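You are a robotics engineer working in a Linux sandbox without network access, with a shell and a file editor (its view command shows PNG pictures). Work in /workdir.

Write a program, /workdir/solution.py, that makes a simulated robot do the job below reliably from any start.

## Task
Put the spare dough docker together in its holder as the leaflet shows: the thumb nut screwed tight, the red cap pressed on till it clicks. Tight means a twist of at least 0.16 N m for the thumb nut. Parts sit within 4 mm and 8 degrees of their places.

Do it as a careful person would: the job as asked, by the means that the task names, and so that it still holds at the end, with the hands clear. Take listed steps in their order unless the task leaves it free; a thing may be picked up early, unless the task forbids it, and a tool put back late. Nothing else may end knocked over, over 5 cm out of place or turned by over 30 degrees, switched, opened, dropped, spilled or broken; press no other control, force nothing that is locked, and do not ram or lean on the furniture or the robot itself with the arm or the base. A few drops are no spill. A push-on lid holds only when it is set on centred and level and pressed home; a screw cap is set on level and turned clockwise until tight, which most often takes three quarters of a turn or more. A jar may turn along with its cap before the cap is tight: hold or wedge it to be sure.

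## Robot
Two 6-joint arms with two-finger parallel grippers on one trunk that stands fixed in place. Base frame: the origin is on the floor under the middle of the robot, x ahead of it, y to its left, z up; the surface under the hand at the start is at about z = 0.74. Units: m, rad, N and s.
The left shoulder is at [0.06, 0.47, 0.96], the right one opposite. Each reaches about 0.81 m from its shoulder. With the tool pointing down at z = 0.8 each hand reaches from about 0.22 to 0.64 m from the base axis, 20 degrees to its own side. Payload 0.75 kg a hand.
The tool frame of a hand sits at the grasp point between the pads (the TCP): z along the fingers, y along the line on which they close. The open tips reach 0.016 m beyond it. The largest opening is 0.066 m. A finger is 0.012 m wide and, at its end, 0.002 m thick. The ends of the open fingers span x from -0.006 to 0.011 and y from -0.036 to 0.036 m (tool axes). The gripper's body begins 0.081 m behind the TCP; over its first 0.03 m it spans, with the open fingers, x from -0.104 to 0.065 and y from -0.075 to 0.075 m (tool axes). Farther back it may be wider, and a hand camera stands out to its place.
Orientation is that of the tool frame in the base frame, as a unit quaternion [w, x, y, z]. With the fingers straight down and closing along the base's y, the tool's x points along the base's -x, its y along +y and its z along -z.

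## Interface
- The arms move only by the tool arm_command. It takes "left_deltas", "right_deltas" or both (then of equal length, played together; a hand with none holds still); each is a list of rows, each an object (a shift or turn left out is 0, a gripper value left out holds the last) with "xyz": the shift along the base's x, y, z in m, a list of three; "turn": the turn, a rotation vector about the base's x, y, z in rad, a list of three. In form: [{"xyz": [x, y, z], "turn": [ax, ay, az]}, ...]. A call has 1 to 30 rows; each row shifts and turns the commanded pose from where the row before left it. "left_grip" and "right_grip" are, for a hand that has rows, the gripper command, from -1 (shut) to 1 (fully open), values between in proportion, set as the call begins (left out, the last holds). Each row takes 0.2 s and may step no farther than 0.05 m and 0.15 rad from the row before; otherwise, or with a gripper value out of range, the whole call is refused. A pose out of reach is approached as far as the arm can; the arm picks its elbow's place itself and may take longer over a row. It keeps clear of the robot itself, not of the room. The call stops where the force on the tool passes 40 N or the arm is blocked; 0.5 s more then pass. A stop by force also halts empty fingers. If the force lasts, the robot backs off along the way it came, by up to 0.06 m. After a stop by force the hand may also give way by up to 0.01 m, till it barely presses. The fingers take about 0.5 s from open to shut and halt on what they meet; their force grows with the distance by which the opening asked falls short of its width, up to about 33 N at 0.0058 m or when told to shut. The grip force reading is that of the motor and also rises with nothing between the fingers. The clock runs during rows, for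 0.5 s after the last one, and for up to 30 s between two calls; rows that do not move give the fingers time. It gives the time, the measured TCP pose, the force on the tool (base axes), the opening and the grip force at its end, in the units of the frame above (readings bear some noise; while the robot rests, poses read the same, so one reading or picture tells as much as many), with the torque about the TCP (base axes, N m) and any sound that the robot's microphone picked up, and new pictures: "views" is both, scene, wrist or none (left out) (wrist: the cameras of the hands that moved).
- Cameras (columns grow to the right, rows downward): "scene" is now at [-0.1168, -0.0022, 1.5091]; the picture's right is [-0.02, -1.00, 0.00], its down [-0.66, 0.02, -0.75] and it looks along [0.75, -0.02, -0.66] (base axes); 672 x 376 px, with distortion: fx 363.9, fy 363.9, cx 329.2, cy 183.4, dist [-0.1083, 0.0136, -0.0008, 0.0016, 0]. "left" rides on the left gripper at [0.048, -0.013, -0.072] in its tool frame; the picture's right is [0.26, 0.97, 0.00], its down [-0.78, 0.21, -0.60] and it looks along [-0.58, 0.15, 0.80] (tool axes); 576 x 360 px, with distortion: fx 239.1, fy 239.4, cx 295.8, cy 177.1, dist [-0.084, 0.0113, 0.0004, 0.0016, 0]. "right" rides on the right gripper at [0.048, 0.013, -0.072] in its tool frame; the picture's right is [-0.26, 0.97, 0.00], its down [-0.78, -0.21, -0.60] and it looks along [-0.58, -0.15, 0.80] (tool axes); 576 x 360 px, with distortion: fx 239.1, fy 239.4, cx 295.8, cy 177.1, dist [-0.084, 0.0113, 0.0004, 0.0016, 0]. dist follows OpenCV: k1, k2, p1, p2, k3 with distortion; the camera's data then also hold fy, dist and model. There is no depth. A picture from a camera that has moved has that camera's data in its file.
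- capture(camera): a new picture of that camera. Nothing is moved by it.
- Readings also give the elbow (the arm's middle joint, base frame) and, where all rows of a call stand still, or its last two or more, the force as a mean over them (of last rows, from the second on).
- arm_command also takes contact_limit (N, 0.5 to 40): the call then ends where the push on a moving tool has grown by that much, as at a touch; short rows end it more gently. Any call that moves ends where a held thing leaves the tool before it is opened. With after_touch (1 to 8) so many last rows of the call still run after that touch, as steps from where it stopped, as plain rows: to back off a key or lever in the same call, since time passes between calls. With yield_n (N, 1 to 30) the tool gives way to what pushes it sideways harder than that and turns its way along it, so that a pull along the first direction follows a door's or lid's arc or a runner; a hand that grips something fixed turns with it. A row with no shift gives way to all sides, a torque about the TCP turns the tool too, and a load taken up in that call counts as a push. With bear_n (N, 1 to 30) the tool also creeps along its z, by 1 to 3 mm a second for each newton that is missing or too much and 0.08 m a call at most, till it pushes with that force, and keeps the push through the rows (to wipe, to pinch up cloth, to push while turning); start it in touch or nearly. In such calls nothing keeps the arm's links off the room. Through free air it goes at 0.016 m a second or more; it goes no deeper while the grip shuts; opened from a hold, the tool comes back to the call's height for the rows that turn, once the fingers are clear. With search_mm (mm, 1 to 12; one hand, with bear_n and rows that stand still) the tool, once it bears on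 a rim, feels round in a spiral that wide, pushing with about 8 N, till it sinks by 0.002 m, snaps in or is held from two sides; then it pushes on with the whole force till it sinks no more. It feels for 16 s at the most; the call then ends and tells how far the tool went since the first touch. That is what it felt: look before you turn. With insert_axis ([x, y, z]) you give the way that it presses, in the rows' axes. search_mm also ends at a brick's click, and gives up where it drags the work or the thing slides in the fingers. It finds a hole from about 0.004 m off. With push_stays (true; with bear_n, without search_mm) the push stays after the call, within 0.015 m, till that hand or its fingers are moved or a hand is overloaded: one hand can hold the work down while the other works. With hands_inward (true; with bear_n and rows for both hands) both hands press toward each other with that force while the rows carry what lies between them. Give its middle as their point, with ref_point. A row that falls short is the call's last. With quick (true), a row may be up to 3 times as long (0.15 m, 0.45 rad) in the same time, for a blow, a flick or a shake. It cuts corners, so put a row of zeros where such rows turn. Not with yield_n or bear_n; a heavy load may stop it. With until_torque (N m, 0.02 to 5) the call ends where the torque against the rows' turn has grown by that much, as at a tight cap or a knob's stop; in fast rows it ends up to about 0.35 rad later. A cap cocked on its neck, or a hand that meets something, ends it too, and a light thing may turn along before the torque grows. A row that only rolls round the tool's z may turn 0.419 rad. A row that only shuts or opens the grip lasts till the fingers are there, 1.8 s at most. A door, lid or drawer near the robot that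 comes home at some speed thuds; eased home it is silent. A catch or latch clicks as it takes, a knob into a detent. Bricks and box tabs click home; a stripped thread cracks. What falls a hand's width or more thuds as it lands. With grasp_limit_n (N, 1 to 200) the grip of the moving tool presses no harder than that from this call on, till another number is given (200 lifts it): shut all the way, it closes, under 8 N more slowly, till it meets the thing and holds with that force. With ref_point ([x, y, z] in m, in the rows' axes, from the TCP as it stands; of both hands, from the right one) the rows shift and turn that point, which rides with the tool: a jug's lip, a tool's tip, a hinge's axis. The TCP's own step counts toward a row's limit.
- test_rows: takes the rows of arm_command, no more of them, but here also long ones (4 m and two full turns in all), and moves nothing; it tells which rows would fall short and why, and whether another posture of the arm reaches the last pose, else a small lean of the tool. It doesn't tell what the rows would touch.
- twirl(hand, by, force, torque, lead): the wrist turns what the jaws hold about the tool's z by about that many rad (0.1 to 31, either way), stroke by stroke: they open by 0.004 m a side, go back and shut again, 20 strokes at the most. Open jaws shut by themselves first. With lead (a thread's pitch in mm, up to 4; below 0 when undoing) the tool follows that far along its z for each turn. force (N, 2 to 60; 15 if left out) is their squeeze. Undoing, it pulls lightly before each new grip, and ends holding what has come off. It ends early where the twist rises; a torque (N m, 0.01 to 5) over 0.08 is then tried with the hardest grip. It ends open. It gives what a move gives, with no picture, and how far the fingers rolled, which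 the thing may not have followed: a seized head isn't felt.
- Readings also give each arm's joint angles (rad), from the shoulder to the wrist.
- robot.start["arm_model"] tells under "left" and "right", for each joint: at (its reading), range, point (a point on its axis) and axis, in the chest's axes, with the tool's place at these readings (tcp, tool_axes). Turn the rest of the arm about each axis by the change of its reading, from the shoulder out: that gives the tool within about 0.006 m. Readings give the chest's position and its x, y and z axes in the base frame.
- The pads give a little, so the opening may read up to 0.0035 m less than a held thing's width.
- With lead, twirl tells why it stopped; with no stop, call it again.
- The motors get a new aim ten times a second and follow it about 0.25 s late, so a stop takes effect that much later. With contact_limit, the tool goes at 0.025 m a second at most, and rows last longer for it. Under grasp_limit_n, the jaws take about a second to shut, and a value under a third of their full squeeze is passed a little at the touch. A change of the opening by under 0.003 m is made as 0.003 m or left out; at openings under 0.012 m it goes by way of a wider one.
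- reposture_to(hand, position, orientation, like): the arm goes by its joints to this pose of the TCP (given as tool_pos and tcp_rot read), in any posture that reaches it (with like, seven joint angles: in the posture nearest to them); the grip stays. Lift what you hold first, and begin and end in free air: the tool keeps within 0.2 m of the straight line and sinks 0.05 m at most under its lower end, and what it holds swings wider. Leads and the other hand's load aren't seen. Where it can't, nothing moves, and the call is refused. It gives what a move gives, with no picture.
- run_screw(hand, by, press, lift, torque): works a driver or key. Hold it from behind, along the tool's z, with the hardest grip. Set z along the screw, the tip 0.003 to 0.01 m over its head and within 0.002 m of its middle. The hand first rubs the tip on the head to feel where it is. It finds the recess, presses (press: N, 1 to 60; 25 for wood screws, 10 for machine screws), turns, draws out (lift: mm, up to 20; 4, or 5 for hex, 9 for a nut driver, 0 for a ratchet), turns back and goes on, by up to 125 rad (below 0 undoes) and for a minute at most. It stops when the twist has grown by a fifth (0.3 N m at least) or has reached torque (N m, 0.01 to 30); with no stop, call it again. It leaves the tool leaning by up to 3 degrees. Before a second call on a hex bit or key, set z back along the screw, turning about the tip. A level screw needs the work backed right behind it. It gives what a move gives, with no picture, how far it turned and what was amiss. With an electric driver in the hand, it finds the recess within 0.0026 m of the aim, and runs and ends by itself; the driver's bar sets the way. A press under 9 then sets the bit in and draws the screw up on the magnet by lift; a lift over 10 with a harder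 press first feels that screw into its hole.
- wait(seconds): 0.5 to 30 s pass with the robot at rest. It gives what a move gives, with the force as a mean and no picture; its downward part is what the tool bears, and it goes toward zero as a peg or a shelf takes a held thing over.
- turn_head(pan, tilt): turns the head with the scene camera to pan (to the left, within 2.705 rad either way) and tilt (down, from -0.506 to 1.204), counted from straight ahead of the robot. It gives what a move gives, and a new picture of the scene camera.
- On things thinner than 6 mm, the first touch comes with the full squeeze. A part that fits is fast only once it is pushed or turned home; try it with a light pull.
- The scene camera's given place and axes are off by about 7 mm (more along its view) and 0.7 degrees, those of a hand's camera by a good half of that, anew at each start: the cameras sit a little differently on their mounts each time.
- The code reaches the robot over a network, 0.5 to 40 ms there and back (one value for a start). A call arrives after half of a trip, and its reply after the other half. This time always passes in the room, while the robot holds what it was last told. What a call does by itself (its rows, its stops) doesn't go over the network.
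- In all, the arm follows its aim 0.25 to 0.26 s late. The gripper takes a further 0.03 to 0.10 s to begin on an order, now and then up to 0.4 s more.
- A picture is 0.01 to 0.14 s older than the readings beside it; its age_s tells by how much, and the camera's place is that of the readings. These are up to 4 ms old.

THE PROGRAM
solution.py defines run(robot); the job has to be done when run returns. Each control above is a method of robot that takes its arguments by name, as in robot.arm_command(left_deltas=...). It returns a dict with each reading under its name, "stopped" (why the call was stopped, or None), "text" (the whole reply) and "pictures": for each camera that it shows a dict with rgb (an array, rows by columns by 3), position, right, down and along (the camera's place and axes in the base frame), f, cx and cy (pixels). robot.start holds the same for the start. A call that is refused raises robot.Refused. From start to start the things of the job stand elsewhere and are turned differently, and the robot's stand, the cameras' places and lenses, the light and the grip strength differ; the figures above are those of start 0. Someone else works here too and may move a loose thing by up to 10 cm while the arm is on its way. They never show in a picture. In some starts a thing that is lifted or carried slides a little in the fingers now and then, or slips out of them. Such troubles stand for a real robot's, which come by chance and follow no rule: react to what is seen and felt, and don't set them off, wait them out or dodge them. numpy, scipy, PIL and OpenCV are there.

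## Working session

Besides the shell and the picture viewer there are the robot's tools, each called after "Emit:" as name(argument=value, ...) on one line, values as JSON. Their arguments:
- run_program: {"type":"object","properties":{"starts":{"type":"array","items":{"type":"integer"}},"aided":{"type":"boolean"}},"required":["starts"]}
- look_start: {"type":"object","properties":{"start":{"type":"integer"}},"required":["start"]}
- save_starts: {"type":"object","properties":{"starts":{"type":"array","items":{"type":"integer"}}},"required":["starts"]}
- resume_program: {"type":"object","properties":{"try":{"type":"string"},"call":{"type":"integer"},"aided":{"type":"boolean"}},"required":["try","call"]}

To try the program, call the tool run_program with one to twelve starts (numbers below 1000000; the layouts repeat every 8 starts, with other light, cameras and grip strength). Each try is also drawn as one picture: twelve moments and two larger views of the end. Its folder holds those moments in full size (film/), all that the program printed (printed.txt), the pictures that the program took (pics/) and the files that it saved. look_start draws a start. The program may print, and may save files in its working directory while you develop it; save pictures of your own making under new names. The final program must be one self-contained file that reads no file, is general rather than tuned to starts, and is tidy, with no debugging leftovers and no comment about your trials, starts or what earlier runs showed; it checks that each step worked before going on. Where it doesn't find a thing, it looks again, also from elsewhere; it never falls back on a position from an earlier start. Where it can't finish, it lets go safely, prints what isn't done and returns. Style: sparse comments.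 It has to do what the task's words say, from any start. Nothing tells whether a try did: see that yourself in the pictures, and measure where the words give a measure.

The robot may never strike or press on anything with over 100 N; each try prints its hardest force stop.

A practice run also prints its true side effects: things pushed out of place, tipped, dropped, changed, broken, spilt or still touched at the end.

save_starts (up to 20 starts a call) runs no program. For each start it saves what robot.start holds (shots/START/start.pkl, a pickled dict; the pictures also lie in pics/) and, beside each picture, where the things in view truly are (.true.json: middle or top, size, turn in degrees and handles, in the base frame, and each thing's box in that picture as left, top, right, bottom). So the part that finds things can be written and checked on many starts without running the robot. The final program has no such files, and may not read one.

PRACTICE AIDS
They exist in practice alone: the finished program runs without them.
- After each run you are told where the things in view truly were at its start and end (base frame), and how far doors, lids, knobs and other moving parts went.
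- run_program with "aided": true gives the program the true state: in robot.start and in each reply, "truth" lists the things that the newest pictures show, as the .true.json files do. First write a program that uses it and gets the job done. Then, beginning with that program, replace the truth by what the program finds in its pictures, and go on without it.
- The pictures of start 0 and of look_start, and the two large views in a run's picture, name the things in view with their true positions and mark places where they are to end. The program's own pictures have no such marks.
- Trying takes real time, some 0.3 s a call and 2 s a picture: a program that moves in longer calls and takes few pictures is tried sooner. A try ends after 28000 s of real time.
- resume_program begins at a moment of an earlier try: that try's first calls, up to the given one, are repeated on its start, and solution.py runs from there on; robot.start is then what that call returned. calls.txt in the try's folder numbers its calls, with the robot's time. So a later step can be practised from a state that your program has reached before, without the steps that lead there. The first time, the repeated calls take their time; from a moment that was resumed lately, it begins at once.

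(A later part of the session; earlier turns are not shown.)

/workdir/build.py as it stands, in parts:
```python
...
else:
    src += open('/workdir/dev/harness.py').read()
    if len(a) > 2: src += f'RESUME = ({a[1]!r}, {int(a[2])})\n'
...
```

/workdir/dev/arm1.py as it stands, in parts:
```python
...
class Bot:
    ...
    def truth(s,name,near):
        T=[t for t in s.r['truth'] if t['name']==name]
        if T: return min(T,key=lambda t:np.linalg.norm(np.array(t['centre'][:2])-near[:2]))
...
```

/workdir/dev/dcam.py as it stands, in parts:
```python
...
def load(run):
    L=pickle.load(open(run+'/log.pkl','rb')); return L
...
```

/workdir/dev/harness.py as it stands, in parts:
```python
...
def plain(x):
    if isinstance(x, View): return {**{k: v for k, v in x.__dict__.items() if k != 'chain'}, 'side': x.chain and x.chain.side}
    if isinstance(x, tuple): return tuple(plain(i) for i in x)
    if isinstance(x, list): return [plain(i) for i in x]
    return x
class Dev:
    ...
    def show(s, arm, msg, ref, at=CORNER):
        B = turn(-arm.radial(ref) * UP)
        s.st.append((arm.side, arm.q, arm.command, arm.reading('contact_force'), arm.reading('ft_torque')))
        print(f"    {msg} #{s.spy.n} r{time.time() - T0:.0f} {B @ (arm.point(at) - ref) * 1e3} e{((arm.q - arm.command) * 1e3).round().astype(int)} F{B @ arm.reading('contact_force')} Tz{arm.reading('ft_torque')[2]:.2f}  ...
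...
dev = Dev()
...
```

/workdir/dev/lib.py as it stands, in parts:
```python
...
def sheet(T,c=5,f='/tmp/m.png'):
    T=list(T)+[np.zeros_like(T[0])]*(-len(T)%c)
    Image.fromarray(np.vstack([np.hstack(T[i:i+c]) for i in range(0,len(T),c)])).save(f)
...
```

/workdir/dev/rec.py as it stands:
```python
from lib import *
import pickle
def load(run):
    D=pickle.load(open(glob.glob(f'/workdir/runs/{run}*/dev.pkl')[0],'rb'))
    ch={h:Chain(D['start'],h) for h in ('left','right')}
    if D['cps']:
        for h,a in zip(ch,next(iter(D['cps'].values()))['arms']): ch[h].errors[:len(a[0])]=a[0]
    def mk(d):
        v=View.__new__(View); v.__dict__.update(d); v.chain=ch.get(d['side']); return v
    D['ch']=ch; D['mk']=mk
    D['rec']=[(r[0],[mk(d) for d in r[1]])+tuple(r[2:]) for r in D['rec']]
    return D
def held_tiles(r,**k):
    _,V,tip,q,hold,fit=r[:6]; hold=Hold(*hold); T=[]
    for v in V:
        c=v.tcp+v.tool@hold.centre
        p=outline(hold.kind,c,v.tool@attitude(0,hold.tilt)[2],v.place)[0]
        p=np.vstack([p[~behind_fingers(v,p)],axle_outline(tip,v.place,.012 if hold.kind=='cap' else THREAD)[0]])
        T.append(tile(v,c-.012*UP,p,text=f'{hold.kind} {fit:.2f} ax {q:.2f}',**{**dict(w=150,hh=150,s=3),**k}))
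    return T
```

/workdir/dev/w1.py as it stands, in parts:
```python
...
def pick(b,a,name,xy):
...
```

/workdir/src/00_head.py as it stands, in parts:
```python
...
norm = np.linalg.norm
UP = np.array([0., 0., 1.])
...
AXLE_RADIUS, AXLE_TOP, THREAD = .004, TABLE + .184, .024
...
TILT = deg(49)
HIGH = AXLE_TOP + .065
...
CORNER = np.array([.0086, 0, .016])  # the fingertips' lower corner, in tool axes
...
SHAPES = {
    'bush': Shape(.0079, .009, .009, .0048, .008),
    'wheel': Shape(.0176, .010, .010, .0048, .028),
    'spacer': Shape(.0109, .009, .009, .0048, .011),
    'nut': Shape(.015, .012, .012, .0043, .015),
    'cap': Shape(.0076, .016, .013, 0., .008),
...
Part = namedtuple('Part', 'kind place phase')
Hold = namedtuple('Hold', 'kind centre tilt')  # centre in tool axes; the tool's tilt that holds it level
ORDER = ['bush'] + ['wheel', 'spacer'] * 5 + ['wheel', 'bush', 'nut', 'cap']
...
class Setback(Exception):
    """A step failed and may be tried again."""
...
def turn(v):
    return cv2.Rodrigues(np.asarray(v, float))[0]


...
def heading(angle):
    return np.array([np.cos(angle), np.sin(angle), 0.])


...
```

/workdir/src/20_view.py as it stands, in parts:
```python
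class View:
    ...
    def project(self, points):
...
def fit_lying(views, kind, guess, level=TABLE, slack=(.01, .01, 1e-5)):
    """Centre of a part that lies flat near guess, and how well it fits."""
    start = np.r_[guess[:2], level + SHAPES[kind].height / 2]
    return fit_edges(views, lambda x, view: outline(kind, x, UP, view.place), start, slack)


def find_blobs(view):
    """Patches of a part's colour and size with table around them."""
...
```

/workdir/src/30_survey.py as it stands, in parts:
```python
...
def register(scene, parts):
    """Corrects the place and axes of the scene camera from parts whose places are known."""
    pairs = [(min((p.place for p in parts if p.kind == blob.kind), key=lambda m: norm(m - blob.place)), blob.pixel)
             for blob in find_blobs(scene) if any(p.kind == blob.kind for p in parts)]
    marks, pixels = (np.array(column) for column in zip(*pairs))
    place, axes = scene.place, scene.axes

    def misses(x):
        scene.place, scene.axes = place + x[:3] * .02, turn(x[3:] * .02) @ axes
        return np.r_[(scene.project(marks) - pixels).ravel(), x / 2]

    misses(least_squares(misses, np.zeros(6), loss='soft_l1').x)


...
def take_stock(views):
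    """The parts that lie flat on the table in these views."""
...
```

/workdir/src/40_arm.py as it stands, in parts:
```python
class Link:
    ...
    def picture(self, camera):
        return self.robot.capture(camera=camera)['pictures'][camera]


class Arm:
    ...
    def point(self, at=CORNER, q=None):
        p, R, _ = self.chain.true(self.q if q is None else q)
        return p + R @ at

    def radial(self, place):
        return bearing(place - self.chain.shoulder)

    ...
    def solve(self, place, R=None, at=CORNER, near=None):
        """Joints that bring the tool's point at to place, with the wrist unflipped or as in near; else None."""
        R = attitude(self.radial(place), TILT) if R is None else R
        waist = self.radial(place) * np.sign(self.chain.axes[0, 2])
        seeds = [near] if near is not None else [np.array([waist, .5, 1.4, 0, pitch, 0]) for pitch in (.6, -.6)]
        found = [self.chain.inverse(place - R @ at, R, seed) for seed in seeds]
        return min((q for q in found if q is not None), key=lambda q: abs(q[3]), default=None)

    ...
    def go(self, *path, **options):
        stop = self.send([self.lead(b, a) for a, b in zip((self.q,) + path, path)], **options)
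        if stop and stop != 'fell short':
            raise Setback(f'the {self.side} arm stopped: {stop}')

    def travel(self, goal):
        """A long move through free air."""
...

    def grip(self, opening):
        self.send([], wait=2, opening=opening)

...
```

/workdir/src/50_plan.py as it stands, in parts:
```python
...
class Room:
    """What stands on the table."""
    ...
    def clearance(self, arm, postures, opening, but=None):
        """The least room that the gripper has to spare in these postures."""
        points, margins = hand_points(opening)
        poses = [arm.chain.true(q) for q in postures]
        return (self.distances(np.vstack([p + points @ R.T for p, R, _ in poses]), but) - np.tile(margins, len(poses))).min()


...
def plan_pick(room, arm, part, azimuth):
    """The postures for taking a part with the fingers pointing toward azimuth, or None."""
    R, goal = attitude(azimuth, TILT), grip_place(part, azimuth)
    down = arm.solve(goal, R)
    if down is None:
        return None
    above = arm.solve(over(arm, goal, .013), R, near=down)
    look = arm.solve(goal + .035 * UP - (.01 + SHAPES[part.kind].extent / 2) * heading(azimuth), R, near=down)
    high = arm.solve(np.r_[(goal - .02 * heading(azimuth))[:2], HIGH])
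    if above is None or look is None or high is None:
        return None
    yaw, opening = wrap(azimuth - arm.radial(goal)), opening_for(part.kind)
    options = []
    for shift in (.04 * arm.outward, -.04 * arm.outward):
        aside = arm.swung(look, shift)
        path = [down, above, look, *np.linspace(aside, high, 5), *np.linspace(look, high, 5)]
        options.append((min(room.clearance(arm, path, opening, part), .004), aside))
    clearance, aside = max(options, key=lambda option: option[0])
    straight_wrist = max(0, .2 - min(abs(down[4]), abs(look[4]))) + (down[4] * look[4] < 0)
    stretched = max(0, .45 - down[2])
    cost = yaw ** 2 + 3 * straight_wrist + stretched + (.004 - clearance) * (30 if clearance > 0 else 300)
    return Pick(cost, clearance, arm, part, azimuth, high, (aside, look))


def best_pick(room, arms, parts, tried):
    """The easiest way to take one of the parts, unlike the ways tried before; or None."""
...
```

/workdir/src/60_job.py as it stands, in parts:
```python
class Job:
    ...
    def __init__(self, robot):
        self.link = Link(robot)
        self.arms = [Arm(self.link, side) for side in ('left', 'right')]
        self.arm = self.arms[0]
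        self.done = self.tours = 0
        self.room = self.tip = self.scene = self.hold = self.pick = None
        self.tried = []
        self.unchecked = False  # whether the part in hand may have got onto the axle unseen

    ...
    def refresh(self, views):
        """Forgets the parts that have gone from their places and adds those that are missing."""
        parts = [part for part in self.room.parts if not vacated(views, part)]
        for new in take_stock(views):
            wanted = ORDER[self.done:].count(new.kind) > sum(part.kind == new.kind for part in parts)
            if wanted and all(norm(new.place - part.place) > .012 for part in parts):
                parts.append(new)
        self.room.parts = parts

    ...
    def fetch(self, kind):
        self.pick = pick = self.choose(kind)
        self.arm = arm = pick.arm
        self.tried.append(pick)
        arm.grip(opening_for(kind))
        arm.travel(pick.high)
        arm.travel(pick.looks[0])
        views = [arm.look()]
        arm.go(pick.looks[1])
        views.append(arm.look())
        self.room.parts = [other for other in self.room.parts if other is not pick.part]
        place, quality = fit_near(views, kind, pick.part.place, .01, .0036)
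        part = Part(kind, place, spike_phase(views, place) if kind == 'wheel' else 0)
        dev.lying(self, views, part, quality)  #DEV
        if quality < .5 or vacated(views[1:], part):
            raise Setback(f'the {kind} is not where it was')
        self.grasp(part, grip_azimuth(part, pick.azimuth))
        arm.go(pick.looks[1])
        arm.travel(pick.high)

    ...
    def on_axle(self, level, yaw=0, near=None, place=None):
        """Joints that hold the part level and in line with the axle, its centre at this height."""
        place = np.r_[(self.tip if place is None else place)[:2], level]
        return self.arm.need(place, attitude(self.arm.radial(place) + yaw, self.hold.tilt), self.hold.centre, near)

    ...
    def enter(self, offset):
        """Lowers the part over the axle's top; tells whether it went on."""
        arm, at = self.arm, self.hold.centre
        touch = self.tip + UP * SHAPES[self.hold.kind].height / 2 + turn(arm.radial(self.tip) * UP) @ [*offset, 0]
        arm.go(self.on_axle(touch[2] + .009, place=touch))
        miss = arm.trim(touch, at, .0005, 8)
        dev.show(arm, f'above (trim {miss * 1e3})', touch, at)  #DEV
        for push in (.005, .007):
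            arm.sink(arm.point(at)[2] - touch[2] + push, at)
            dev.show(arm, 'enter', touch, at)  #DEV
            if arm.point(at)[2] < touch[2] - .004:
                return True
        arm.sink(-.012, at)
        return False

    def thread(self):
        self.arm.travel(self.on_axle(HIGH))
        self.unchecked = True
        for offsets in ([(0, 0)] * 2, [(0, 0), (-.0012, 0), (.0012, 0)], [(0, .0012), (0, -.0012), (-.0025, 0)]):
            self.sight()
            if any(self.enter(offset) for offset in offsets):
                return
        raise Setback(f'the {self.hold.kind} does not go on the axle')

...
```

```bash
cd /workdir; cat dev/truth.json | head -c 3000; echo; ls shots; ls runs/021_start38 runs/021_start37; head -c 2500 runs/021_start38/printed.txt
```

```text
{"0": [{"kind": "bush", "c": [0.665, -0.129, 0.744], "yaw": -69.0}, {"kind": "wheel", "c": [0.421, 0.05, 0.745], "yaw": -72.0}, {"kind": "spacer", "c": [0.48, -0.126, 0.744], "yaw": -65.0}, {"kind": "wheel", "c": [0.421, 0.158, 0.745], "yaw": -59.0}, {"kind": "spacer", "c": [0.548, -0.141, 0.744], "yaw": -106.0}, {"kind": "wheel", "c": [0.475, 0.254, 0.745], "yaw": -92.0}, {"kind": "spacer", "c": [0.518, -0.361, 0.744], "yaw": -82.0}, {"kind": "wheel", "c": [0.525, 0.021, 0.745], "yaw": -48.0}, {"kind": "spacer", "c": [0.535, -0.207, 0.744], "yaw": -79.0}, {"kind": "wheel", "c": [0.563, 0.134, 0.745], "yaw": -75.0}, {"kind": "spacer", "c": [0.59, -0.275, 0.744], "yaw": -83.0}, {"kind": "wheel", "c": [0.6, 0.237, 0.745], "yaw": -36.0}, {"kind": "bush", "c": [0.607, -0.228, 0.744], "yaw": -76.0}, {"kind": "nut", "c": [0.356, -0.3, 0.746], "yaw": -129.0}, {"kind": "cap", "c": [0.547, -0.299, 0.748], "yaw": -114.0}, {"kind": "frame", "c": [0.626, -0.07, 0.838], "yaw": -90.0}], "4":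 [{"kind": "wheel", "c": [0.428, 0.047, 0.745], "yaw": -95.0}, {"kind": "spacer", "c": [0.468, -0.086, 0.744], "yaw": -97.0}, {"kind": "wheel", "c": [0.426, 0.132, 0.745], "yaw": -56.0}, {"kind": "spacer", "c": [0.467, -0.274, 0.744], "yaw": -92.0}, {"kind": "wheel", "c": [0.473, 0.275, 0.745], "yaw": -71.0}, {"kind": "spacer", "c": [0.395, -0.199, 0.744], "yaw": -107.0}, {"kind": "wheel", "c": [0.671, 0.095, 0.745], "yaw": -68.0}, {"kind": "spacer", "c": [0.517, -0.198, 0.744], "yaw": -61.0}, {"kind": "wheel", "c": [0.527, 0.11, 0.745], "yaw": -42.0}, {"kind": "spacer", "c": [0.666, -0.158, 0.744], "yaw": -79.0}, {"kind": "wheel", "c": [0.607, 0.237, 0.745], "yaw": -35.0}, {"kind": "nut", "c": [0.577, -0.325, 0.746], "yaw": -80.0}, {"kind": "frame", "c": [0.626, -0.07, 0.838], "yaw": -90.0}, {"kind": "bush", "c": [0.607, -0.146, 0.744], "yaw": -80.0}, {"kind": "bush", "c": [0.578, -0.223, 0.744], "yaw": -97.0}, {"kind": "cap", "c": [0.687, -0.236, 0.748], "yaw": -102.0}], "6": [{"kind": "bush", "c": [0.626, -0.134, 0.744], "yaw": -108.0}, {"kind": "wheel", "c": [0.393, -0.028, 0.745], "yaw": -84.0}, {"kind": "spacer", "c": [0.418, -0.125, 0.744], "yaw": -81.0}, {"kind": "wheel", "c": [0.474, 0.062, 0.745], "yaw": -70.0}, {"kind": "spacer", "c": [0.367, -0.168, 0.744], "yaw": -56.0}, {"kind": "wheel", "c": [0.347, 0.133, 0.745], "yaw": -69.0}, {"kind": "spacer", "c": [0.471, -0.27, 0.744], "yaw": -94.0}, {"kind": "wheel", "c": [0.602, 0.019, 0.745], "yaw": -53.0}, {"kind": "spacer", "c": [0.645, -0.189, 0.744], "yaw": -55.0}, {"kind": "wheel", "c": [0.473, 0.157, 0.745], "yaw": -53.0}, {"kind": "spacer", "c": [0.494, -0.141, 0.744], "yaw": -45.0}, {"kind": "wheel", "c": [0.653, 0.299, 0.745], "yaw": -42.0}, {"kind": "bush", "c": [0.625, -0.307, 0.744], "yaw": -85.0}, {"kind":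 "nut", "c": [0.392, -0.378, 0.746], "yaw": -122.0}, {"kind": "cap", "c": [0.588, -0.421, 0.748], "yaw": -94.0}, {"kind": "frame", "c": [0.626, -0.07, 0.838], "yaw": -90.0}], "1": [{"kind": "bush", "c":
0
1
10
11
12
13
14
15
2
3
4
5
6
7
8
9
runs/021_start37:
calls.txt
dev.pkl
film.png
printed.txt
solution.py

runs/021_start38:
calls.txt
film.png
printed.txt
solution.py
stock [2, 6, 5, 1, 1] tip [540.3 -67.6 924. ] 0.4
  cal [ 0.2  0.5  0.1 -1.6 -0.5 -0.8  0.4 -0.2 -0.1] [ 4.5 -0.8 -8.  -4.3 -8.7]
  cal [ 1.3 -0.6  0.2 -2.5 -2.2 -3.1 -0.4 -0.1 -0.4] [-4.7  0.   3.6 -2.4  6.7]
== 0 bush call 49 t 49 real 57
  lying #58 right [ 629.4 -304.1  744.9] d[-1.7  0.8  0.4] ph 0.0 q 0.89 yaw 15 clr 4 T[-4.4 -2.9 -0.9] yaw -85.0 tilt 0
    sink #60 r70 [ 0.8 -0.1 -0.2] e[0 5 4 0 5 0] F[-2.9  0.   3.5] Tz0.01 w28.9
    shut (trim [-0.8 -0.2]) #62 r72 [ 0.8 -0.2 -0.1] e[ -1  20   4 -16   0  16] F[-0.6 -0.4  0.2] Tz-0.02 w14.8
   REFUSED 63 reposture_to it found no way there; nothing moved
  sight #71 tip [539.2 -67.7 924.2] d[-0.8  0.6  0.2] q 0.92 hold [ 6.2  0.  13.1] 47.3 d[0.2 0.  0.2] -0.5 q 0.92 T[-3.2 -1.7 -1.2] yaw -74.0 tilt 0
    above (trim [0.3 0.3]) #75 r89 [-0.  -0.3  6.2] e[-3 21  6  2  9  0] F[ 2.6 -1.1  0.6] Tz0.01 w14.8
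    enter #76 r90 [-1.1 -0.1 -6.6] e[ 1  6  5 -5  6  7] F[-2.2 -0.3  0.3] Tz0.01 w14.8
    lower #77 r92 [ -1.    0.3 107.1] e[ 0  7 -1  5  9 -3] F[ 1.3 -0.3  1.7] Tz-0.01 w14.8
    lower #78 r94 [-1.1  0.1 74. ] e[ -1   8  -3  30  12 -30] F[ 0.8 -0.5  1.8] Tz0.04 w14.8
    lower #79 r96 [-1.6 -0.8 40.7] e[-2  7 -1 14 11 -9] F[-0.4 -0.3  1. ] Tz0.01 w14.8
    lower #80 r98 [ 0.6  0.2 11.2] e[  0   4  13 -26   5  25] F[-2.7 -1.   2.8] Tz-0.03 w14.8
    lower #81 r100 [ 0.4  0.8 -0.7] e[   1    6   14  145    1 -150] F[-5.2 -0.   1.9] Tz-0.04 w14.8
  seated #87 [-2.8  0.1  2.1] q 0.80 T[-4.2 -1.3  0. ] yaw -75.0 tilt 0 | frame T[-6.3 -2.4  0. ] yaw -90.0 tilt 0
== 1 wheel call 88 t 105 real 107
  lying #97 left [476.3 159.3 745.5] d[0.1 0.1 0.5] ph 0.6 q 0.72 yaw -1 clr 4 T[-3.3 -2.3 -0.5] yaw -53.0 tilt 0
    sink #100 r119 [-1.   0.7 -1.7] e[ 0  9  5  3 -1 -2] F[-2.9  0.6  4.5] Tz-0.02 w44.1
    shut (trim [ 0.7 -0.5]) #102 r121 [ 0.8 -0.7  0.6] e[  1  16   2 -12   2   9] F[-0.7 -0.2  1. ] Tz-0.04 w32.8
  sight #111 tip [539.1 -65.4 924.9] d[-1.8  1.4  0.7] q 0.90 hold [ 8.6  0.  15.9] 46.0 d[1.5 0.  0.2] -0.9 q 0.73 T[-4.1 -3.1 -1.8] yaw -66.0 tilt 1
    above (trim [-0.3 -0.4]) #117 r140 [0.5 0.4 4.7] e[ 3 24  0 -3 13  2] F[-6.2  0.2 -0.5] Tz0.02 w32.8
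    enter #118 r141 [ -0.3   0.3 -10.3] e[ 1 12  4 -2  4  2] F[-4.2 -0.2  0.4] Tz0.05 w32.8
    lower #119 r145 [-0.9  0.5 93.9] e[-1  7  2  4  4 -6] F[2.4 0.7 1.5] Tz0.02 w32.8
    lower #120 r148 [-0.5 -0.1 60.5] e[ -1   8  -1   6   4 -10] F[ 2.1 -0.4  1.8] Tz-0.01 w32.8
    lower #121 r151 [-0.3 -0.6 27.3] e[ 1  8  2 -4 -2  6] F[ 3.  -0.5  2. ] Tz0
```

```bash
cd /workdir; cp -r src bak/src_$(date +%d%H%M); ls bak; grep -h -B3 -A6 SETBACK runs/021_start{38,40}/printed.txt | cut -c1-220 | head -120
```

```text
src_1839
src_1903
src_282223
src_282231
src_282340
src_290205
  seated #203 [-2.6  1.9  1.6] q 0.79 T[-4.6 -1.8  0.8] yaw -96.0 tilt 0 | frame T[-6.3 -2.4  0. ] yaw -89.0 tilt 0
== 4 spacer call 204 t 240 real 261
  lying #213 right [ 422.4 -123.2  745.1] d[-0.6  0.1  0.6] ph 0.0 q 0.48 yaw -0 clr 4 T[-8.4 62.2 -1.1] yaw -80.0 tilt 0
SETBACK the spacer is not where it was
== 4 spacer call 216 t 253 real 273
  lying #225 right [ 477.3 -268.2  744.3] d[ 0.1  0.8 -0.2] ph 0.0 q 0.89 yaw -0 clr 4 T[-6.3 -2.8 -0.3] yaw -94.0 tilt 0
    sink #228 r283 [-0.9  0.7  0.4] e[ 0  2  6 -1  4 -1] F[-1.4  0.7  0.8] Tz0.04 w35.1
    shut (trim [ 0.6 -0.5]) #230 r285 [-0.3  1.4  0.9] e[ -1  17   4 -14   4  10] F[ 2.  -0.2 -0.3] Tz-0.02 w21.1
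   ! 232 reposture_to ['heard: thud, thud', 'stopped (right hand): the held thing left the tool; the commanded pose is now the measured one'] stopped (right hand): the held thing left the tool; the commanded pose is now 
SETBACK the right arm stopped: stopped (right hand): the held thing left the tool; the commanded pose is now the measured one
== 4 spacer call 233 t 272 real 289
  lying #242 right [ 371.8 -166.4  744.9] d[-0.2  0.1  0.4] ph 0.0 q 0.95 yaw -0 clr 4 T[-4.8 -1.6 -0.9] yaw -56.0 tilt 0
    sink #246 r300 [-0.3 -0.6 -0.2] e[0 4 5 1 5 0] F[-2.6  0.4  2.8] Tz-0.03 w35.1
    shut (trim [0.2 0.8]) #248 r301 [-0.2 -0.3 -0.1] e[ 0 17  5 -5  2  0] F[-0.6  0.7  0.9] Tz-0.06 w20.7
  sight #257 tip [538.6 -68.9 924.1] d[-0.5 -0.5 -0.4] q 0.89 hold [ 5.8 -0.  13.3] 44.9 d[-0.2 -0.   0.3] -0.5 q 0.90 T[-3.1 -1.9 -0.6] yaw -58.0 tilt 1
    above (trim [-0.2  0.1]) #263 r321 [ 0.5 -0.1  8.4] e[ 0 21  6 -6 -5  2] F[ 2.  -0.6 -0.5] Tz0.01 w20.7
--
    shut (trim [0.5 0.4]) #438 r581 [0.5 0.1 1.2] e[ -1  21   6  35   0 -35] F[2.6 0.6 0.5] Tz0.08 w33.1
   REFUSED 439 reposture_to it found no way there; nothing moved
   ! 441 reposture_to ['heard: thud', 'stopped (left hand): the held thing left the tool; the commanded pose is now the measured one'] stopped (left hand): the held thing left the tool; the commanded pose is now the meas
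SETBACK the left arm stopped: stopped (left hand): the held thing left the tool; the commanded pose is now the measured one
== 9 wheel call 442 t 517 real 589
  STOCK off [0, -1, 0, 0, 0]
  lying #451 left [605.   22.7 746.7] d[-1.3  0.9  1.7] ph -0.0 q 0.75 yaw 2 clr 4 T[-3.  -3.7 -1.7] yaw -53.0 tilt 0
    sink #453 r600 [-0.3  0.4 -2.3] e[0 8 2 2 7 3] F[-4.5  0.7  4.4] Tz0.00 w44.5
    shut (trim [-0.4 -0.2]) #455 r603 [ 1.2 -0.1 -0.2] e[  0  23   1  15   2 -14] F[ 0.2 -1.2  1.1] Tz-0.02 w32.8
  sight #464 tip [538.4 -67.7 924.8] d[ 0.  -0.6  0.7] q 0.92 hold [ 8.7 -0.  15.6] 46.7 d[ 1.6 -0.  -0.5] -1.1 q 0.80 T[-3.6 -3.3 -1.2] yaw -66.0 tilt 1
--
== 11 wheel call 514 t 598 real 709
  STOCK off [0, -1, 0, 0, 0]
  STOCK off [0, -1, 0, 0, 0]
SETBACK no wheel was found within reach
== 11 wheel call 562 t 644 real 747
  STOCK off [0, -1, 0, 0, 0]
  STOCK off [0, -1, 0, 0, 0]
SETBACK no wheel was found within reach
== 11 wheel call 610 t 690 real 785
  STOCK off [0, -1, 0, 0, 0]
  STOCK off [0, -1, 0, 0, 0]
SETBACK no wheel was found within reach
== 11 wheel call 658 t 736 real 821
  STOCK off [0, -1, 0, 0, 0]
  STOCK off [0, -1, 0, 0, 0]
SETBACK no wheel was found within reach
== 11 wheel call 706 t 782 real 873
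  STOCK off [0, -1, 0, 0, 0]
  STOCK off [0, -1, 0, 0, 0]
SETBACK no wheel was found within reach
== 11 wheel call 754 t 828 real 909
  STOCK off [0, -1, 0, 0, 0]
   REFUSED 803 reposture_to it found no way there; nothing moved
   ! 804 arm_command ["right hand out of reach, approached as far as the arm can: row 13 (row 13: the arm would meet the robot's body; short by 0.006 m and 0.017 rad)"] None
   ! 807 arm_command ["right hand out of reach, approached as far as the arm can: row 1 (row 1: the arm would meet the robot's body; short by 0.012 m and 0.035 rad)"] None
  lying #809 right [ 221.8 -136.   748.3] d[9.1 1.9 3.3] ph 0.9 q 0.01 yaw -8 clr 4 T[-21.8  -4.   -3.3] yaw 58.0 tilt 0
SETBACK the wheel is not where it was
Traceback (most recent call last):
  File "solution.py", line 1261, in run
    try: (EXPERIMENT or Job.work)(job)
         ~~~~~~~~~~~~~~~~~~~~~~~~^^^^^
  File "solution.py", line 1270, in EXPERIMENT
    job.persist(job.mount, kind); job.done += 1
--
    sink #337 r446 [ 0.4 -0.9  0.2] e[  0   4   7 -26   0  26] F[0.  1.2 1.7] Tz0.01 w44.0
    shut (trim [-0.4  0.3]) #339 r448 [ 0.3 -0.9  0.8] e[ 0 19  8 -2  0  0] F[ 0.1 -0.1  1. ] Tz0.00 w32.8
   ! 341 reposture_to ['heard: thud', 'stopped (left hand): the held thing left the tool; the commanded pose is now the measured one'] stopped (left hand): the held thing left the tool; the commanded pose is now the meas
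SETBACK the left arm stopped: stopped (left hand): the held thing left the tool; the commanded pose is now the measured one
== 7 wheel call 342 t 390 real 452
  lying #351 left [590.1 220.4 744.5] d[-1.2 -0.5 -0.5] ph 1.0 q 0.78 yaw -6 clr 4 T[-4.1 -2.4  0.5] yaw 135.0 tilt 180
    sink #353 r460 [-0.1 -0.5  1.3] e[ 0  1  6  5  5 -2] F[ 1.2 -0.3  1.6] Tz0.00 w44.0
    sink #354 r461 [-0.7 -0.4 -1.1] e[ 0  5  5  5  0 -7] F[-0.5 -0.3  1.7] Tz-0.02 w44.0
    shut (trim [0.1 0.7]) #356 r462 [-0.1 -0.1  0.8] e[ 0 17  5 -1  4  7] F[-1.5 -0.5  1.4] Tz-0.01 w32.8
   REFUSED 357 reposture_to it found no way there; nothing moved
--
  seated #383 [-1.   1.6  1.4] q 0.82 T[-3.7 -0.5  0.2] yaw 116.0 tilt 180 | frame T[-5.2 -1.3  0. ] yaw -89.0 tilt 0
== 8 spacer call 384 t 437 real 512
  lying #393 right [ 522.2 -359.6  744. ] d[ 0.   0.1 -0.5] ph 0.0 q 0.46 yaw -0 clr 4 T[ -4.2 -61.4   0. ] yaw -81.0 tilt 0
SETBACK the spacer is not where it was
== 8 spacer call 396 t 448 real 520
  lying #405 right [ 521.9 -419.6  744. ] d[-3.   2.9 -0.5] ph 0.0 q 0.94 yaw -0 clr 4 T[-3.9 -1.4 -0. ] yaw -81.0 tilt 0
    sink #408 r528 [-1.1  0.6 -0.4] e[ 0  5  5  2  4 -2] F[-2.2 -0.5  2.8] Tz0.04 w34.4
    shut (trim [ 0.8 -0.8]) #410 r530 [-0.6 -0.   0. ] e[ 1 18  6 10 -2 -9] F[ 1.3 -0.   0.2] Tz0.03 w20.8
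  sight #419 tip [538.5 -69.8 923.6] d[ 0.4 -0.7 -0.8] q 0.91 hold [ 5.5  0.  13.9] 46.0 d[0.  0.  0.2] -0.2 q 0.97 T[-4.2 -0.6 -0.9] yaw -44.0 tilt 0
    above (trim [ 0.2 -0.2]) #421 r541 [0.  0.2 5.7] e[ 3 21  7  3  7 -6] F[ 1.5  0.3 -1. ] Tz0.02 w20.8
```

```bash
cd /workdir; grep -c SETBACK runs/019*/printed.txt runs/021*/printed.txt; grep -h SETBACK runs/019*/printed.txt runs/021*/printed.txt | sort | uniq -c | sort -rn; python3 - <<'E'
import json
T=json.load(open('/workdir/dev/truth.json'))
for k in sorted(T):
    print(k, [(t['kind'][:2],round(t['c'][0],2),round(t['c'][1],2)) for t in T[k]])
E
```

```text
runs/019_start24/printed.txt:1
runs/019_start25/printed.txt:1
runs/019_start26/printed.txt:6
runs/019_start27/printed.txt:7
runs/019_start28/printed.txt:7
runs/019_start29/printed.txt:6
runs/019_start30/printed.txt:1
runs/019_start31/printed.txt:0
runs/021_start32/printed.txt:0
runs/021_start33/printed.txt:0
runs/021_start34/printed.txt:0
runs/021_start35/printed.txt:0
runs/021_start36/printed.txt:0
runs/021_start37/printed.txt:6
runs/021_start38/printed.txt:9
runs/021_start39/printed.txt:1
runs/021_start40/printed.txt:2
runs/021_start41/printed.txt:0
runs/021_start42/printed.txt:0
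runs/021_start43/printed.txt:0
     24 SETBACK the bush is not where it was
      7 SETBACK the wheel is not where it was
      5 SETBACK no wheel was found within reach
      2 SETBACK the wheel could not be gripped
      2 SETBACK the spacer is not where it was
      2 SETBACK the left arm stopped: stopped (left hand): the held thing left the tool; the commanded pose is now the measured one
      1 SETBACK the spacer could not be gripped
      1 SETBACK the right arm stopped: stopped (right hand): the held thing left the tool; the commanded pose is now the measured one
      1 SETBACK the left arm stopped: stopped in row 4 (left hand): the held thing left the tool; the commanded pose is now the measured one
      1 SETBACK the hand cameras could not be matched to the table
      1 SETBACK the bush could not be gripped
0 [('bu', 0.67, -0.13), ('wh', 0.42, 0.05), ('sp', 0.48, -0.13), ('wh', 0.42, 0.16), ('sp', 0.55, -0.14), ('wh', 0.47, 0.25), ('sp', 0.52, -0.36), ('wh', 0.53, 0.02), ('sp', 0.54, -0.21), ('wh', 0.56, 0.13), ('sp', 0.59, -0.28), ('wh', 0.6, 0.24), ('bu', 0.61, -0.23), ('nu', 0.36, -0.3), ('ca', 0.55, -0.3), ('fr', 0.63, -0.07)]
1 [('bu', 0.65, -0.11), ('wh', 0.45, 0.05), ('sp', 0.44, -0.07), ('wh', 0.46, 0.18), ('sp', 0.38, -0.04), ('wh', 0.48, 0.39), ('sp', 0.39, -0.15), ('wh', 0.58, 0.12), ('sp', 0.5, -0.11), ('wh', 0.59, 0.24), ('sp', 0.55, -0.09), ('wh', 0.58, 0.39), ('bu', 0.6, -0.04), ('nu', 0.52, -0.32), ('ca', 0.6, -0.24), ('fr', 0.63, 0.03)]
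2 [('bu', 0.47, 0.03), ('wh', 0.45, 0.15), ('sp', 0.54, -0.2), ('wh', 0.47, 0.25), ('sp', 0.42, -0.1), ('wh', 0.41, 0.36), ('sp', 0.53, -0.3), ('wh', 0.68, 0.2), ('sp', 0.52, -0.05), ('wh', 0.59, 0.2), ('sp', 0.44, -0.05), ('wh', 0.61, 0.33), ('bu', 0.65, -0.1), ('nu', 0.36, -0.18), ('ca', 0.64, -0.31), ('fr', 0.63, 0.03)]
3 [('bu', 0.53, -0.03), ('wh', 0.42, 0.13), ('sp', 0.58, -0.2), ('wh', 0.45, 0.26), ('sp', 0.49, -0.12), ('wh', 0.36, 0.28), ('sp', 0.4, -0.19), ('wh', 0.51, 0.14), ('sp', 0.48, -0.06), ('wh', 0.64, 0.2), ('sp', 0.43, -0.06), ('wh', 0.59, 0.38), ('bu', 0.66, -0.17), ('nu', 0.53, -0.24), ('ca', 0.56, -0.15), ('fr', 0.62, 0.03)]
4 [('wh', 0.43, 0.05), ('sp', 0.47, -0.09), ('wh', 0.43, 0.13), ('sp', 0.47, -0.27), ('wh', 0.47, 0.28), ('sp', 0.4, -0.2), ('wh', 0.67, 0.1), ('sp', 0.52, -0.2), ('wh', 0.53, 0.11), ('sp', 0.67, -0.16), ('wh', 0.61, 0.24), ('nu', 0.58, -0.33), ('fr', 0.63, -0.07), ('bu', 0.61, -0.15), ('bu', 0.58, -0.22), ('ca', 0.69, -0.24)]
5 [('bu', 0.61, -0.2), ('wh', 0.4, -0.06), ('sp', 0.53, -0.14), ('wh', 0.45, 0.12), ('sp', 0.48, -0.18), ('wh', 0.39, 0.23), ('sp', 0.51, -0.34), ('wh', 0.52, 0.03), ('sp', 0.64, -0.27), ('wh', 0.55, 0.16), ('sp', 0.56, -0.24), ('wh', 0.54, 0.27), ('bu', 0.69, -0.26), ('nu', 0.6, -0.44), ('ca', 0.66, -0.38), ('fr', 0.63, -0.07)]
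6 [('bu', 0.63, -0.13), ('wh', 0.39, -0.03), ('sp', 0.42, -0.12), ('wh', 0.47, 0.06), ('sp', 0.37, -0.17), ('wh', 0.35, 0.13), ('sp', 0.47, -0.27), ('wh', 0.6, 0.02), ('sp', 0.65, -0.19), ('wh', 0.47, 0.16), ('sp', 0.49, -0.14), ('wh', 0.65, 0.3), ('bu', 0.62, -0.31), ('nu', 0.39, -0.38), ('ca', 0.59, -0.42), ('fr', 0.63, -0.07)]
7 [('bu', 0.6, -0.07), ('wh', 0.44, 0.07), ('sp', 0.45, -0.04), ('wh', 0.45, 0.18), ('sp', 0.42, -0.17), ('wh', 0.46, 0.34), ('sp', 0.37, -0.16), ('wh', 0.65, 0.12), ('sp', 0.54, -0.1), ('wh', 0.54, 0.23), ('sp', 0.42, -0.09), ('wh', 0.61, 0.37), ('bu', 0.59, -0.2), ('nu', 0.45, -0.28), ('ca', 0.55, -0.27), ('fr', 0.63, 0.03)]
```

```bash
cd /workdir; python3 - <<'E'
import re
def sub(f,a,b):
    s=open(f).read(); assert s.count(a)==1,(f,a,s.count(a)); open(f,'w').write(s.replace(a,b))
sub('src/30_survey.py','''    pairs = [(min((p.place for p in parts if p.kind == blob.kind), key=lambda m: norm(m - blob.place)), blob.pixel)
             for blob in find_blobs(scene) if any(p.kind == blob.kind for p in parts)]
    marks, pixels = (np.array(column) for column in zip(*pairs))
    place, axes = scene.place, scene.axes

    def misses(x):
        scene.place, scene.axes = place + x[:3] * .02, turn(x[3:] * .02) @ axes
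        return np.r_[(scene.project(marks) - pixels).ravel(), x / 2]

    misses(least_squares(misses, np.zeros(6), loss='soft_l1').x)
''','''    pairs = [(part.place, blob.pixel) for blob in find_blobs(scene) for part in parts
             if part.kind == blob.kind and norm(part.place - blob.place) < .04]
    if len(pairs) < 6:
        raise Setback('the head camera could not be matched to the table')
    marks, pixels = (np.array(column) for column in zip(*pairs))
    place, axes, x = scene.place, scene.axes, np.zeros(6)

    def misses(x):
        scene.place, scene.axes = place + x[:3] * .02, turn(x[3:] * .02) @ axes
        return np.r_[(scene.project(marks) - pixels).ravel(), x / 2]

    for scatter in (5, 2, .7):
        x = least_squares(misses, x, loss='cauchy', f_scale=scatter).x
    misses(x)
''')
sub('src/50_plan.py','''    for shift in (.04 * arm.outward, -.04 * arm.outward):
''','''    # Swinging aside should take the hand back rather than on, so that the part stays in the picture.
    for shift in sorted((.04, -.04), key=lambda shift: shift * (yaw - .15 * arm.outward)):
''')
E
cat > /tmp/t1.py <<'E'
import sys; sys.path.insert(0,'/workdir/dev')
from rec import *
for run in ['021_start37','020_start29','020_start24','020_start26','020_start27','020_start28','020_start31']:
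    D=load(run); r=[r for r in D['rec'] if r[0]=='survey'][-1]
    V=r[1]; sc=D['mk'](r[2])
    tr=[l for l in D['log'] if l[0]=='turn_head']
    parts=take_stock(V)
    old=[min(norm(p.place-n.place) for p in parts if p.kind==n.kind) for n in take_stock([sc])]
    # perturb back to a raw-like pose
    rng=np.random.default_rng(0); out=[]
    p0,a0=sc.place.copy(),sc.axes.copy()
    register(sc,parts); p1,a1=sc.place.copy(),sc.axes.copy()
    new=[min(norm(p.place-n.place) for p in parts if p.kind==n.kind) for n in take_stock([sc])]
    for k in range(8):
        sc.place,sc.axes=p1+rng.normal(0,.006,3),turn(rng.normal(0,.009,3))@a1
        try:
            register(sc,parts); e=[min(norm(p.place-n.place) for p in parts if p.kind==n.kind) for n in take_stock([sc])]; out.append(np.median(e)*1e3)
        except Setback as e: out.append(-1)
    print(run,len(parts),'old',len(old),np.round(np.percentile(old,[50,100])*1e3,1),'new',len(new),np.round(np.percentile(new,[50,100])*1e3,1),np.round(out,1))
E
python3 /tmp/t1.py
```

```text
021_start37 15 old 15 [  8.7 218. ] new 14 [  0.4 212.6] [0.4 0.4 0.4 0.4 0.4 0.4 0.6 0.5]
020_start29 15 old 16 [  8.3 205.4] new 16 [  0.6 200.9] [0.4 0.5 0.5 0.5 0.4 0.5 0.4 0.5]
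020_start24 15 old 14 [1.7 4.7] new 14 [0.5 2.7] [0.4 0.5 0.5 0.5 0.4 0.4 0.4 0.4]
020_start26 15 old 15 [1.9 4.4] new 15 [0.8 2.8] [0.6 0.7 0.8 0.6 0.7 0.6 0.6 0.7]
020_start27 15 old 16 [  1.9 874.6] new 16 [  0.5 873.3] [0.5 0.5 0.5 0.6 0.5 0.6 0.6 0.5]
020_start28 15 old 16 [  1.7 313.8] new 16 [  0.5 312.1] [0.5 0.5 0.5 0.5 0.4 0.5 0.6 0.5]
020_start31 15 old 15 [0.9 3.9] new 15 [0.7 3.1] [0.6 0.6 0.8 0.6 0.6 0.7 0.7 0.5]
```

```bash
cd /workdir; cat > /tmp/t2.py <<'E'
import sys; sys.path.insert(0,'/workdir/dev')
from rec import *
T=[]
for run in ['021_start37','020_start29','020_start27','020_start28']:
    D=load(run); r=[r for r in D['rec'] if r[0]=='survey'][-1]
    V=r[1]; sc=D['mk'](r[2]); parts=take_stock(V); register(sc,parts)
    im=sc.rgb.copy()
    for n in take_stock([sc]):
        d=min(norm(p.place-n.place) for p in parts if p.kind==n.kind)
        u=tuple(int(x) for x in sc.project(n.place))
        if d>.01:
            print(run,n.kind,n.place,fit_lying([sc],n.kind,n.place)[1]); cv2.circle(im,u,14,(255,0,255),1)
    print([ (p.kind[:2],round(fit_lying([sc],p.kind,p.place)[1],2)) for p in parts])
    T.append(im)
sheet(T,2)
E
python3 /tmp/t2.py
```

```text
021_start37 nut [ 0.58 -0.65  0.75] 0.6704545454545454
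[('sp', np.float64(0.92)), ('sp', np.float64(1.0)), ('sp', np.float64(1.0)), ('sp', np.float64(0.92)), ('sp', np.float64(0.95)), ('ca', np.float64(0.98)), ('bu', np.float64(0.8)), ('bu', np.float64(0.65)), ('nu', np.float64(0.86)), ('wh', np.float64(0.88)), ('wh', np.float64(0.82)), ('wh', np.float64(0.91)), ('wh', np.float64(0.92)), ('wh', np.float64(0.83)), ('wh', np.float64(0.92))]
020_start29 nut [ 0.58 -0.64  0.75] 0.5795454545454546
[('sp', np.float64(0.95)), ('sp', np.float64(0.95)), ('sp', np.float64(0.98)), ('sp', np.float64(0.98)), ('ca', np.float64(0.95)), ('sp', np.float64(0.99)), ('bu', np.float64(0.64)), ('wh', np.float64(0.93)), ('nu', np.float64(0.92)), ('bu', np.float64(0.69)), ('wh', np.float64(0.87)), ('wh', np.float64(0.93)), ('wh', np.float64(0.89)), ('wh', np.float64(0.87)), ('wh', np.float64(0.87))]
020_start27 nut [0.55 0.64 0.75] 0.75
[('sp', np.float64(1.0)), ('sp', np.float64(0.98)), ('sp', np.float64(0.95)), ('sp', np.float64(0.97)), ('ca', np.float64(0.98)), ('sp', np.float64(0.99)), ('nu', np.float64(0.97)), ('bu', np.float64(0.7)), ('wh', np.float64(0.95)), ('wh', np.float64(0.92)), ('wh', np.float64(0.83)), ('wh', np.float64(0.92)), ('wh', np.float64(0.88)), ('wh', np.float64(0.92)), ('bu', np.float64(0.76))]
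020_start28 nut [ 0.55 -0.64  0.75] 0.625
[('ca', np.float64(1.0)), ('sp', np.float64(0.95)), ('sp', np.float64(1.0)), ('sp', np.float64(0.99)), ('sp', np.float64(0.97)), ('nu', np.float64(0.98)), ('sp', np.float64(1.0)), ('bu', np.float64(0.68)), ('bu', np.float64(0.58)), ('wh', np.float64(0.86)), ('wh', np.float64(0.96)), ('wh', np.float64(0.88)), ('wh', np.float64(0.93)), ('wh', np.float64(0.93)), ('wh', np.float64(0.87))]
```

View /tmp/m.png

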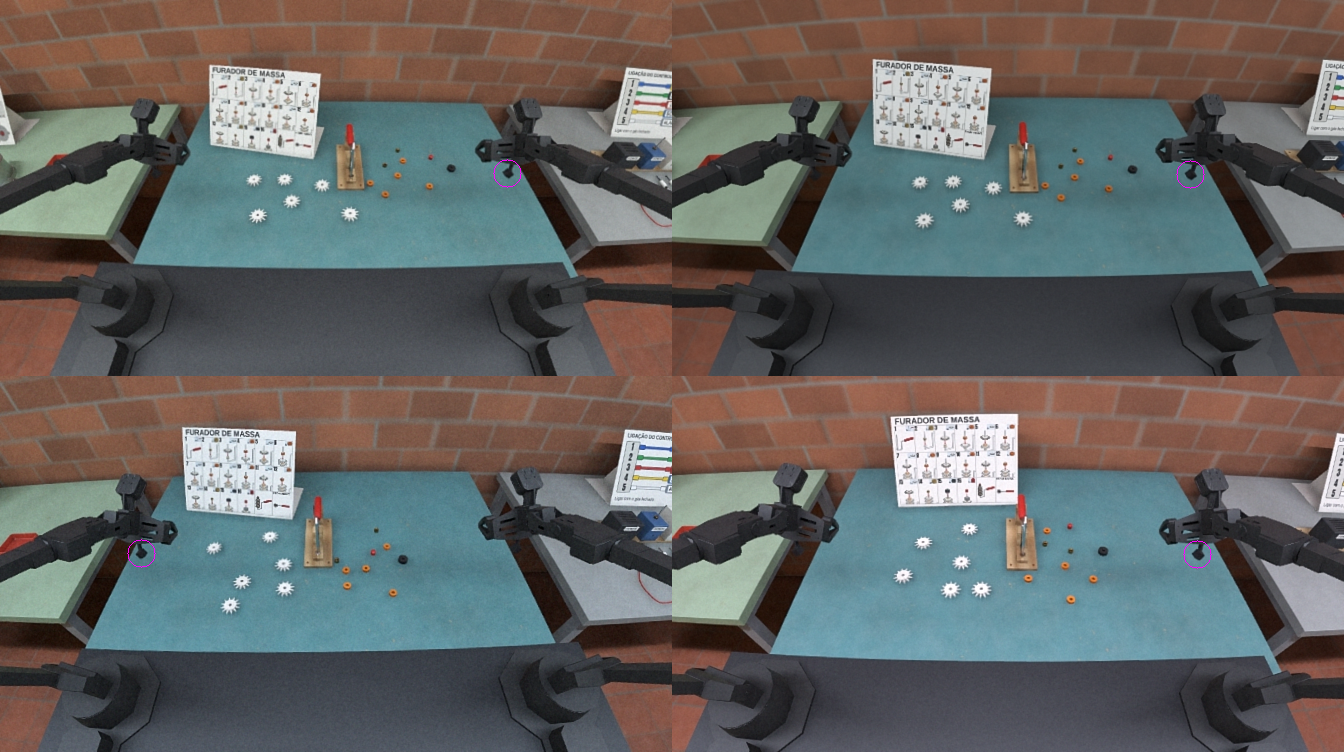

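```bash
cd /workdir; grep -l "held thing left" runs/*/printed.txt; grep -h -B4 "held thing left" runs/019*/printed.txt | cut -c1-200 | grep -v SETBACK; python3 - <<'E'
def sub(f,a,b):
    s=open(f).read(); assert s.count(a)==1,(f,a,s.count(a)); open(f,'w').write(s.replace(a,b))
sub('src/50_plan.py','''    cost = yaw ** 2 + 3 * straight_wrist + stretched + (.004 - clearance) * (30 if clearance > 0 else 300)
''','''    cramped = (.004 - clearance) * (30 if clearance > 0 else 300)
    cost = yaw ** 2 + 3 * straight_wrist + stretched + cramped + norm((goal - room.tip)[:2])
''')
open('src/50_plan.py','a').write('''

def plan_carry(room, arm, hold, goal):
    """The posture at goal's height to which a held part can rise on the most direct line, or None."""
    start, extent = arm.point(hold.centre), SHAPES[hold.kind].extent
    for share in (.75, .6, .45, .3, .15, 0):
        gate = arm.solve(np.r_[(start + share * (goal - start))[:2], goal[2]], at=hold.centre)
        if gate is not None and all(room.clearance(arm, [arm.q + t * (gate - arm.q)], 2 * extent) > min(.15 * t, .012 + extent)
                                    for t in np.linspace(0, 1, 13)[1:]):
            return gate
    return None
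''')
sub('src/40_arm.py','''    def grip(self, opening):
''','''    def carry(self, goal):
        """A long move at a gentle pace."""
        self.go(goal)
        if abs(self.q - goal).max() > .3:
            self.travel(goal)

    def grip(self, opening):
''')
sub('src/60_job.py','''        arm.go(pick.looks[1])
        arm.travel(pick.high)

    def grasp''','''        arm.go(pick.looks[1])
        gate = plan_carry(self.room, arm, self.hold, self.tip + .035 * UP)
        arm.carry(pick.high if gate is None else gate)
        arm.carry(self.on_axle(self.tip[2] + .035))
        dev.show(arm, f'carried {gate is not None}', self.tip, self.hold.centre)  #DEV

    def grasp''')
sub('src/60_job.py','''        self.arm.travel(self.on_axle(HIGH))
        self.unchecked = True
''','''        self.unchecked = True
''')
sub('src/60_job.py','''turn(arm.radial(self.tip) * UP) @ [*offset, 0]
''','''turn(arm.radial(self.tip) * UP) @ [*offset, 0]
        touch -= .0005 * heading(arm.radial(self.tip))  # a push drives the soft arm outward
''')
sub('src/60_job.py','''        self.tried = []
''','''        self.tried, self.ghosts = [], []
''')
sub('src/60_job.py','''        for new in take_stock(views):
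            wanted = ORDER[self.done:].count(new.kind) > sum(part.kind == new.kind for part in parts)
            if wanted and all(norm(new.place - part.place) > .012 for part in parts):
                parts.append(new)
''','''        known = parts + self.ghosts * (len(views) == 1)
        short = {kind for kind in SHAPES if ORDER[self.done:].count(kind) > sum(part.kind == kind for part in parts)}
        parts += [new for new in take_stock(views)
                  if new.kind in short and all(norm(new.place - part.place) > .012 for part in known)]
''')
sub('src/60_job.py','''            raise Setback(f'the {kind} is not where it was')
''','''            self.ghosts.append(pick.part)
            raise Setback(f'the {kind} is not where it was')
''')
sub('dev/harness.py','''    if isinstance(x, View): return {**{k: v for k, v in x.__dict__.items() if k != 'chain'}, 'side': x.chain and x.chain.side}
''','''    if isinstance(x, View): return {**{k: v for k, v in x.__dict__.items() if k != 'chain'}, 'side': x.chain and x.chain.side, 'rgb': cv2.imencode('.jpg', x.rgb[..., ::-1], [cv2.IMWRITE_JPEG_QUALITY, 96, cv2.IMWRITE_JPEG_SAMPLING_FACTOR, cv2.IMWRITE_JPEG_SAMPLING_FACTOR_444])[1]}
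''')
sub('dev/rec.py','''v.chain=ch.get(d['side']); return v''','''v.chain=ch.get(d['side']); v.rgb=v.rgb if v.rgb.ndim==3 else cv2.imdecode(v.rgb,1)[...,::-1].copy(); return v''')
E
python3 -c "
import cv2; print(cv2.__version__, cv2.IMWRITE_JPEG_SAMPLING_FACTOR_444)"
cat > /tmp/t3.py <<'E'
import sys,json; sys.path.insert(0,'/workdir/dev')
from rec import *
D=load('021_start37')
class L: reply=D['start']
TR=json.load(open('/workdir/dev/truth.json'))
class A(Arm):
    q=None
    def resync(s): pass
arms=[A(L,h) for h in ('left','right')]
for k in sorted(TR):
    parts=[Part(t['kind'],np.array(t['c']),np.radians(t['yaw'])) for t in TR[k] if t['kind']!='frame']
    f=[t for t in TR[k] if t['kind']=='frame'][0]['c']
    room=Room(np.array([f[0]-.091,f[1],AXLE_TOP]),np.array([1.,0,0]),parts); out=[]; t0=time.time()
    for kind in ORDER:
        p=best_pick(room,arms,[x for x in room.parts if x.kind==kind],[])
        room.parts=[x for x in room.parts if x is not p.part]; a=p.arm; a.q=p.looks[1]
        hold=Hold(kind,CORNER+[-.002,0,-.002],TILT)
        g=plan_carry(room,a,hold,room.tip+.035*UP)
        s=a.point(hold.centre); d=norm((s-room.tip)[:2])
        out.append(f"{kind[:2]}{a.side[0]}{d*100:.0f}:{'--' if g is None else round(100*norm((a.point(hold.centre,g)-room.tip)[:2]))}"+(f"(y{np.degrees(p.azimuth-a.radial(p.part.place)):.0f} c{p.clearance*1e3:.0f})" if p.clearance<.004 or abs(p.azimuth-a.radial(p.part.place))>.3 else ''))
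    print(k,' '.join(out),round(time.time()-t0))
E
python3 /tmp/t3.py
```

```text
runs/006_start8/printed.txt
runs/019_start30/printed.txt
runs/021_start38/printed.txt
runs/021_start40/printed.txt
  lying #75 left [477.6 160.  743.5] d[ 1.5 -2.  -1.5] ph -0.6 q 0.68 yaw 0 clr 4 T[-4.6 -3.   1.5] yaw -53.0 tilt 0
    sink #77 r102 [0.7 0.1 1.6] e[ 0  1  5  5  2 -4] F[0.8 0.3 1.5] Tz-0.03 w43.9
    sink #78 r103 [ 0.6 -0.1  0.8] e[ 0  1  6  0 -1  0] F[ 0.6 -1.2  3.1] Tz0.02 w43.9
    shut (trim [-0.1  0.4]) #80 r106 [ 1.2 -0.1  2.5] e[ 0 15  6  0  3  2] F[ 0.  -0.4  0.4] Tz0.03 w32.8
   ! 81 arm_command ['stopped in row 4 (left hand): the held thing left the tool; the commanded pose is now the measured one'] stopped in row 4 (left hand): the held thing left the tool; the commanded
4.12.0 1118481
0 bur17:7(y-15 c3) whl19:8 spr9:7 whl11:-- spr8:8 whl28:7 spr15:6 whl22:9 spr21:5 whl34:9 spr30:7 whl32:8 bur14:14(y30 c-2) nur31:8 car23:6 5
1 bur18:7 whl11:9 spr18:7 whl18:7 spr13:5 whl22:9 spl13:-- whl12:10(y-26 c4) spl14:-- whl36:9 spr25:6 whl36:9 bur10:8 nur36:9 car28:7 6
2 bul8:4 whr14:-- spr13:5 whl18:12(y13 c2) spr10:5 whl25:10(y-10 c2) spr24:6 whl30:12 spl16:11 whl37:9 spr33:8 whl23:12(y-22 c4) bur18:7 nul27:7 car36:9 5
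3 bur24:6 whl13:9 spr15:6 whl17:10 spl15:-- whl33:8 spr11:6 whl26:11 spr27:7 whl35:9 spr23:6 whl19:13(y26 c4) bur7:6(y30 c0) nur28:7 car18:7 6
4 bur16:6 whl18:7 spr8:7 whl25:10 spr14:8 whl19:11 spr21:5 whl21:11 spr23:6 whl32:8 spr15:13 whl36:9 bur11:-- nur26:7 car22:6 5
5 bur15:4 whr15:12 spr14:6 whl24:10 spr8:8(y0 c2) whl23:9(y3 c2) spr17:7 whl11:9(y27 c4) spr28:7 whl35:9 spr22:9 whl35:9 bur24:6 nur37:9 car32:8 4
6 bur11:--(y15 c1) whr16:9 spr10:7 whl17:9 spr14:6 whl25:10 spr21:5 whl30:8 spr22:6 whl11:-- spr15:13 whl39:10 bur25:6 nur35:9 car35:9 7
7 bur12:7 whl13:9 spr13:7 whl19:8 spr14:10 whl21:9 spr18:7 whl14:-- spr27:7 whl34:8 spl22:12 whl35:9 bur23:6 nur33:8 car31:8 6
```

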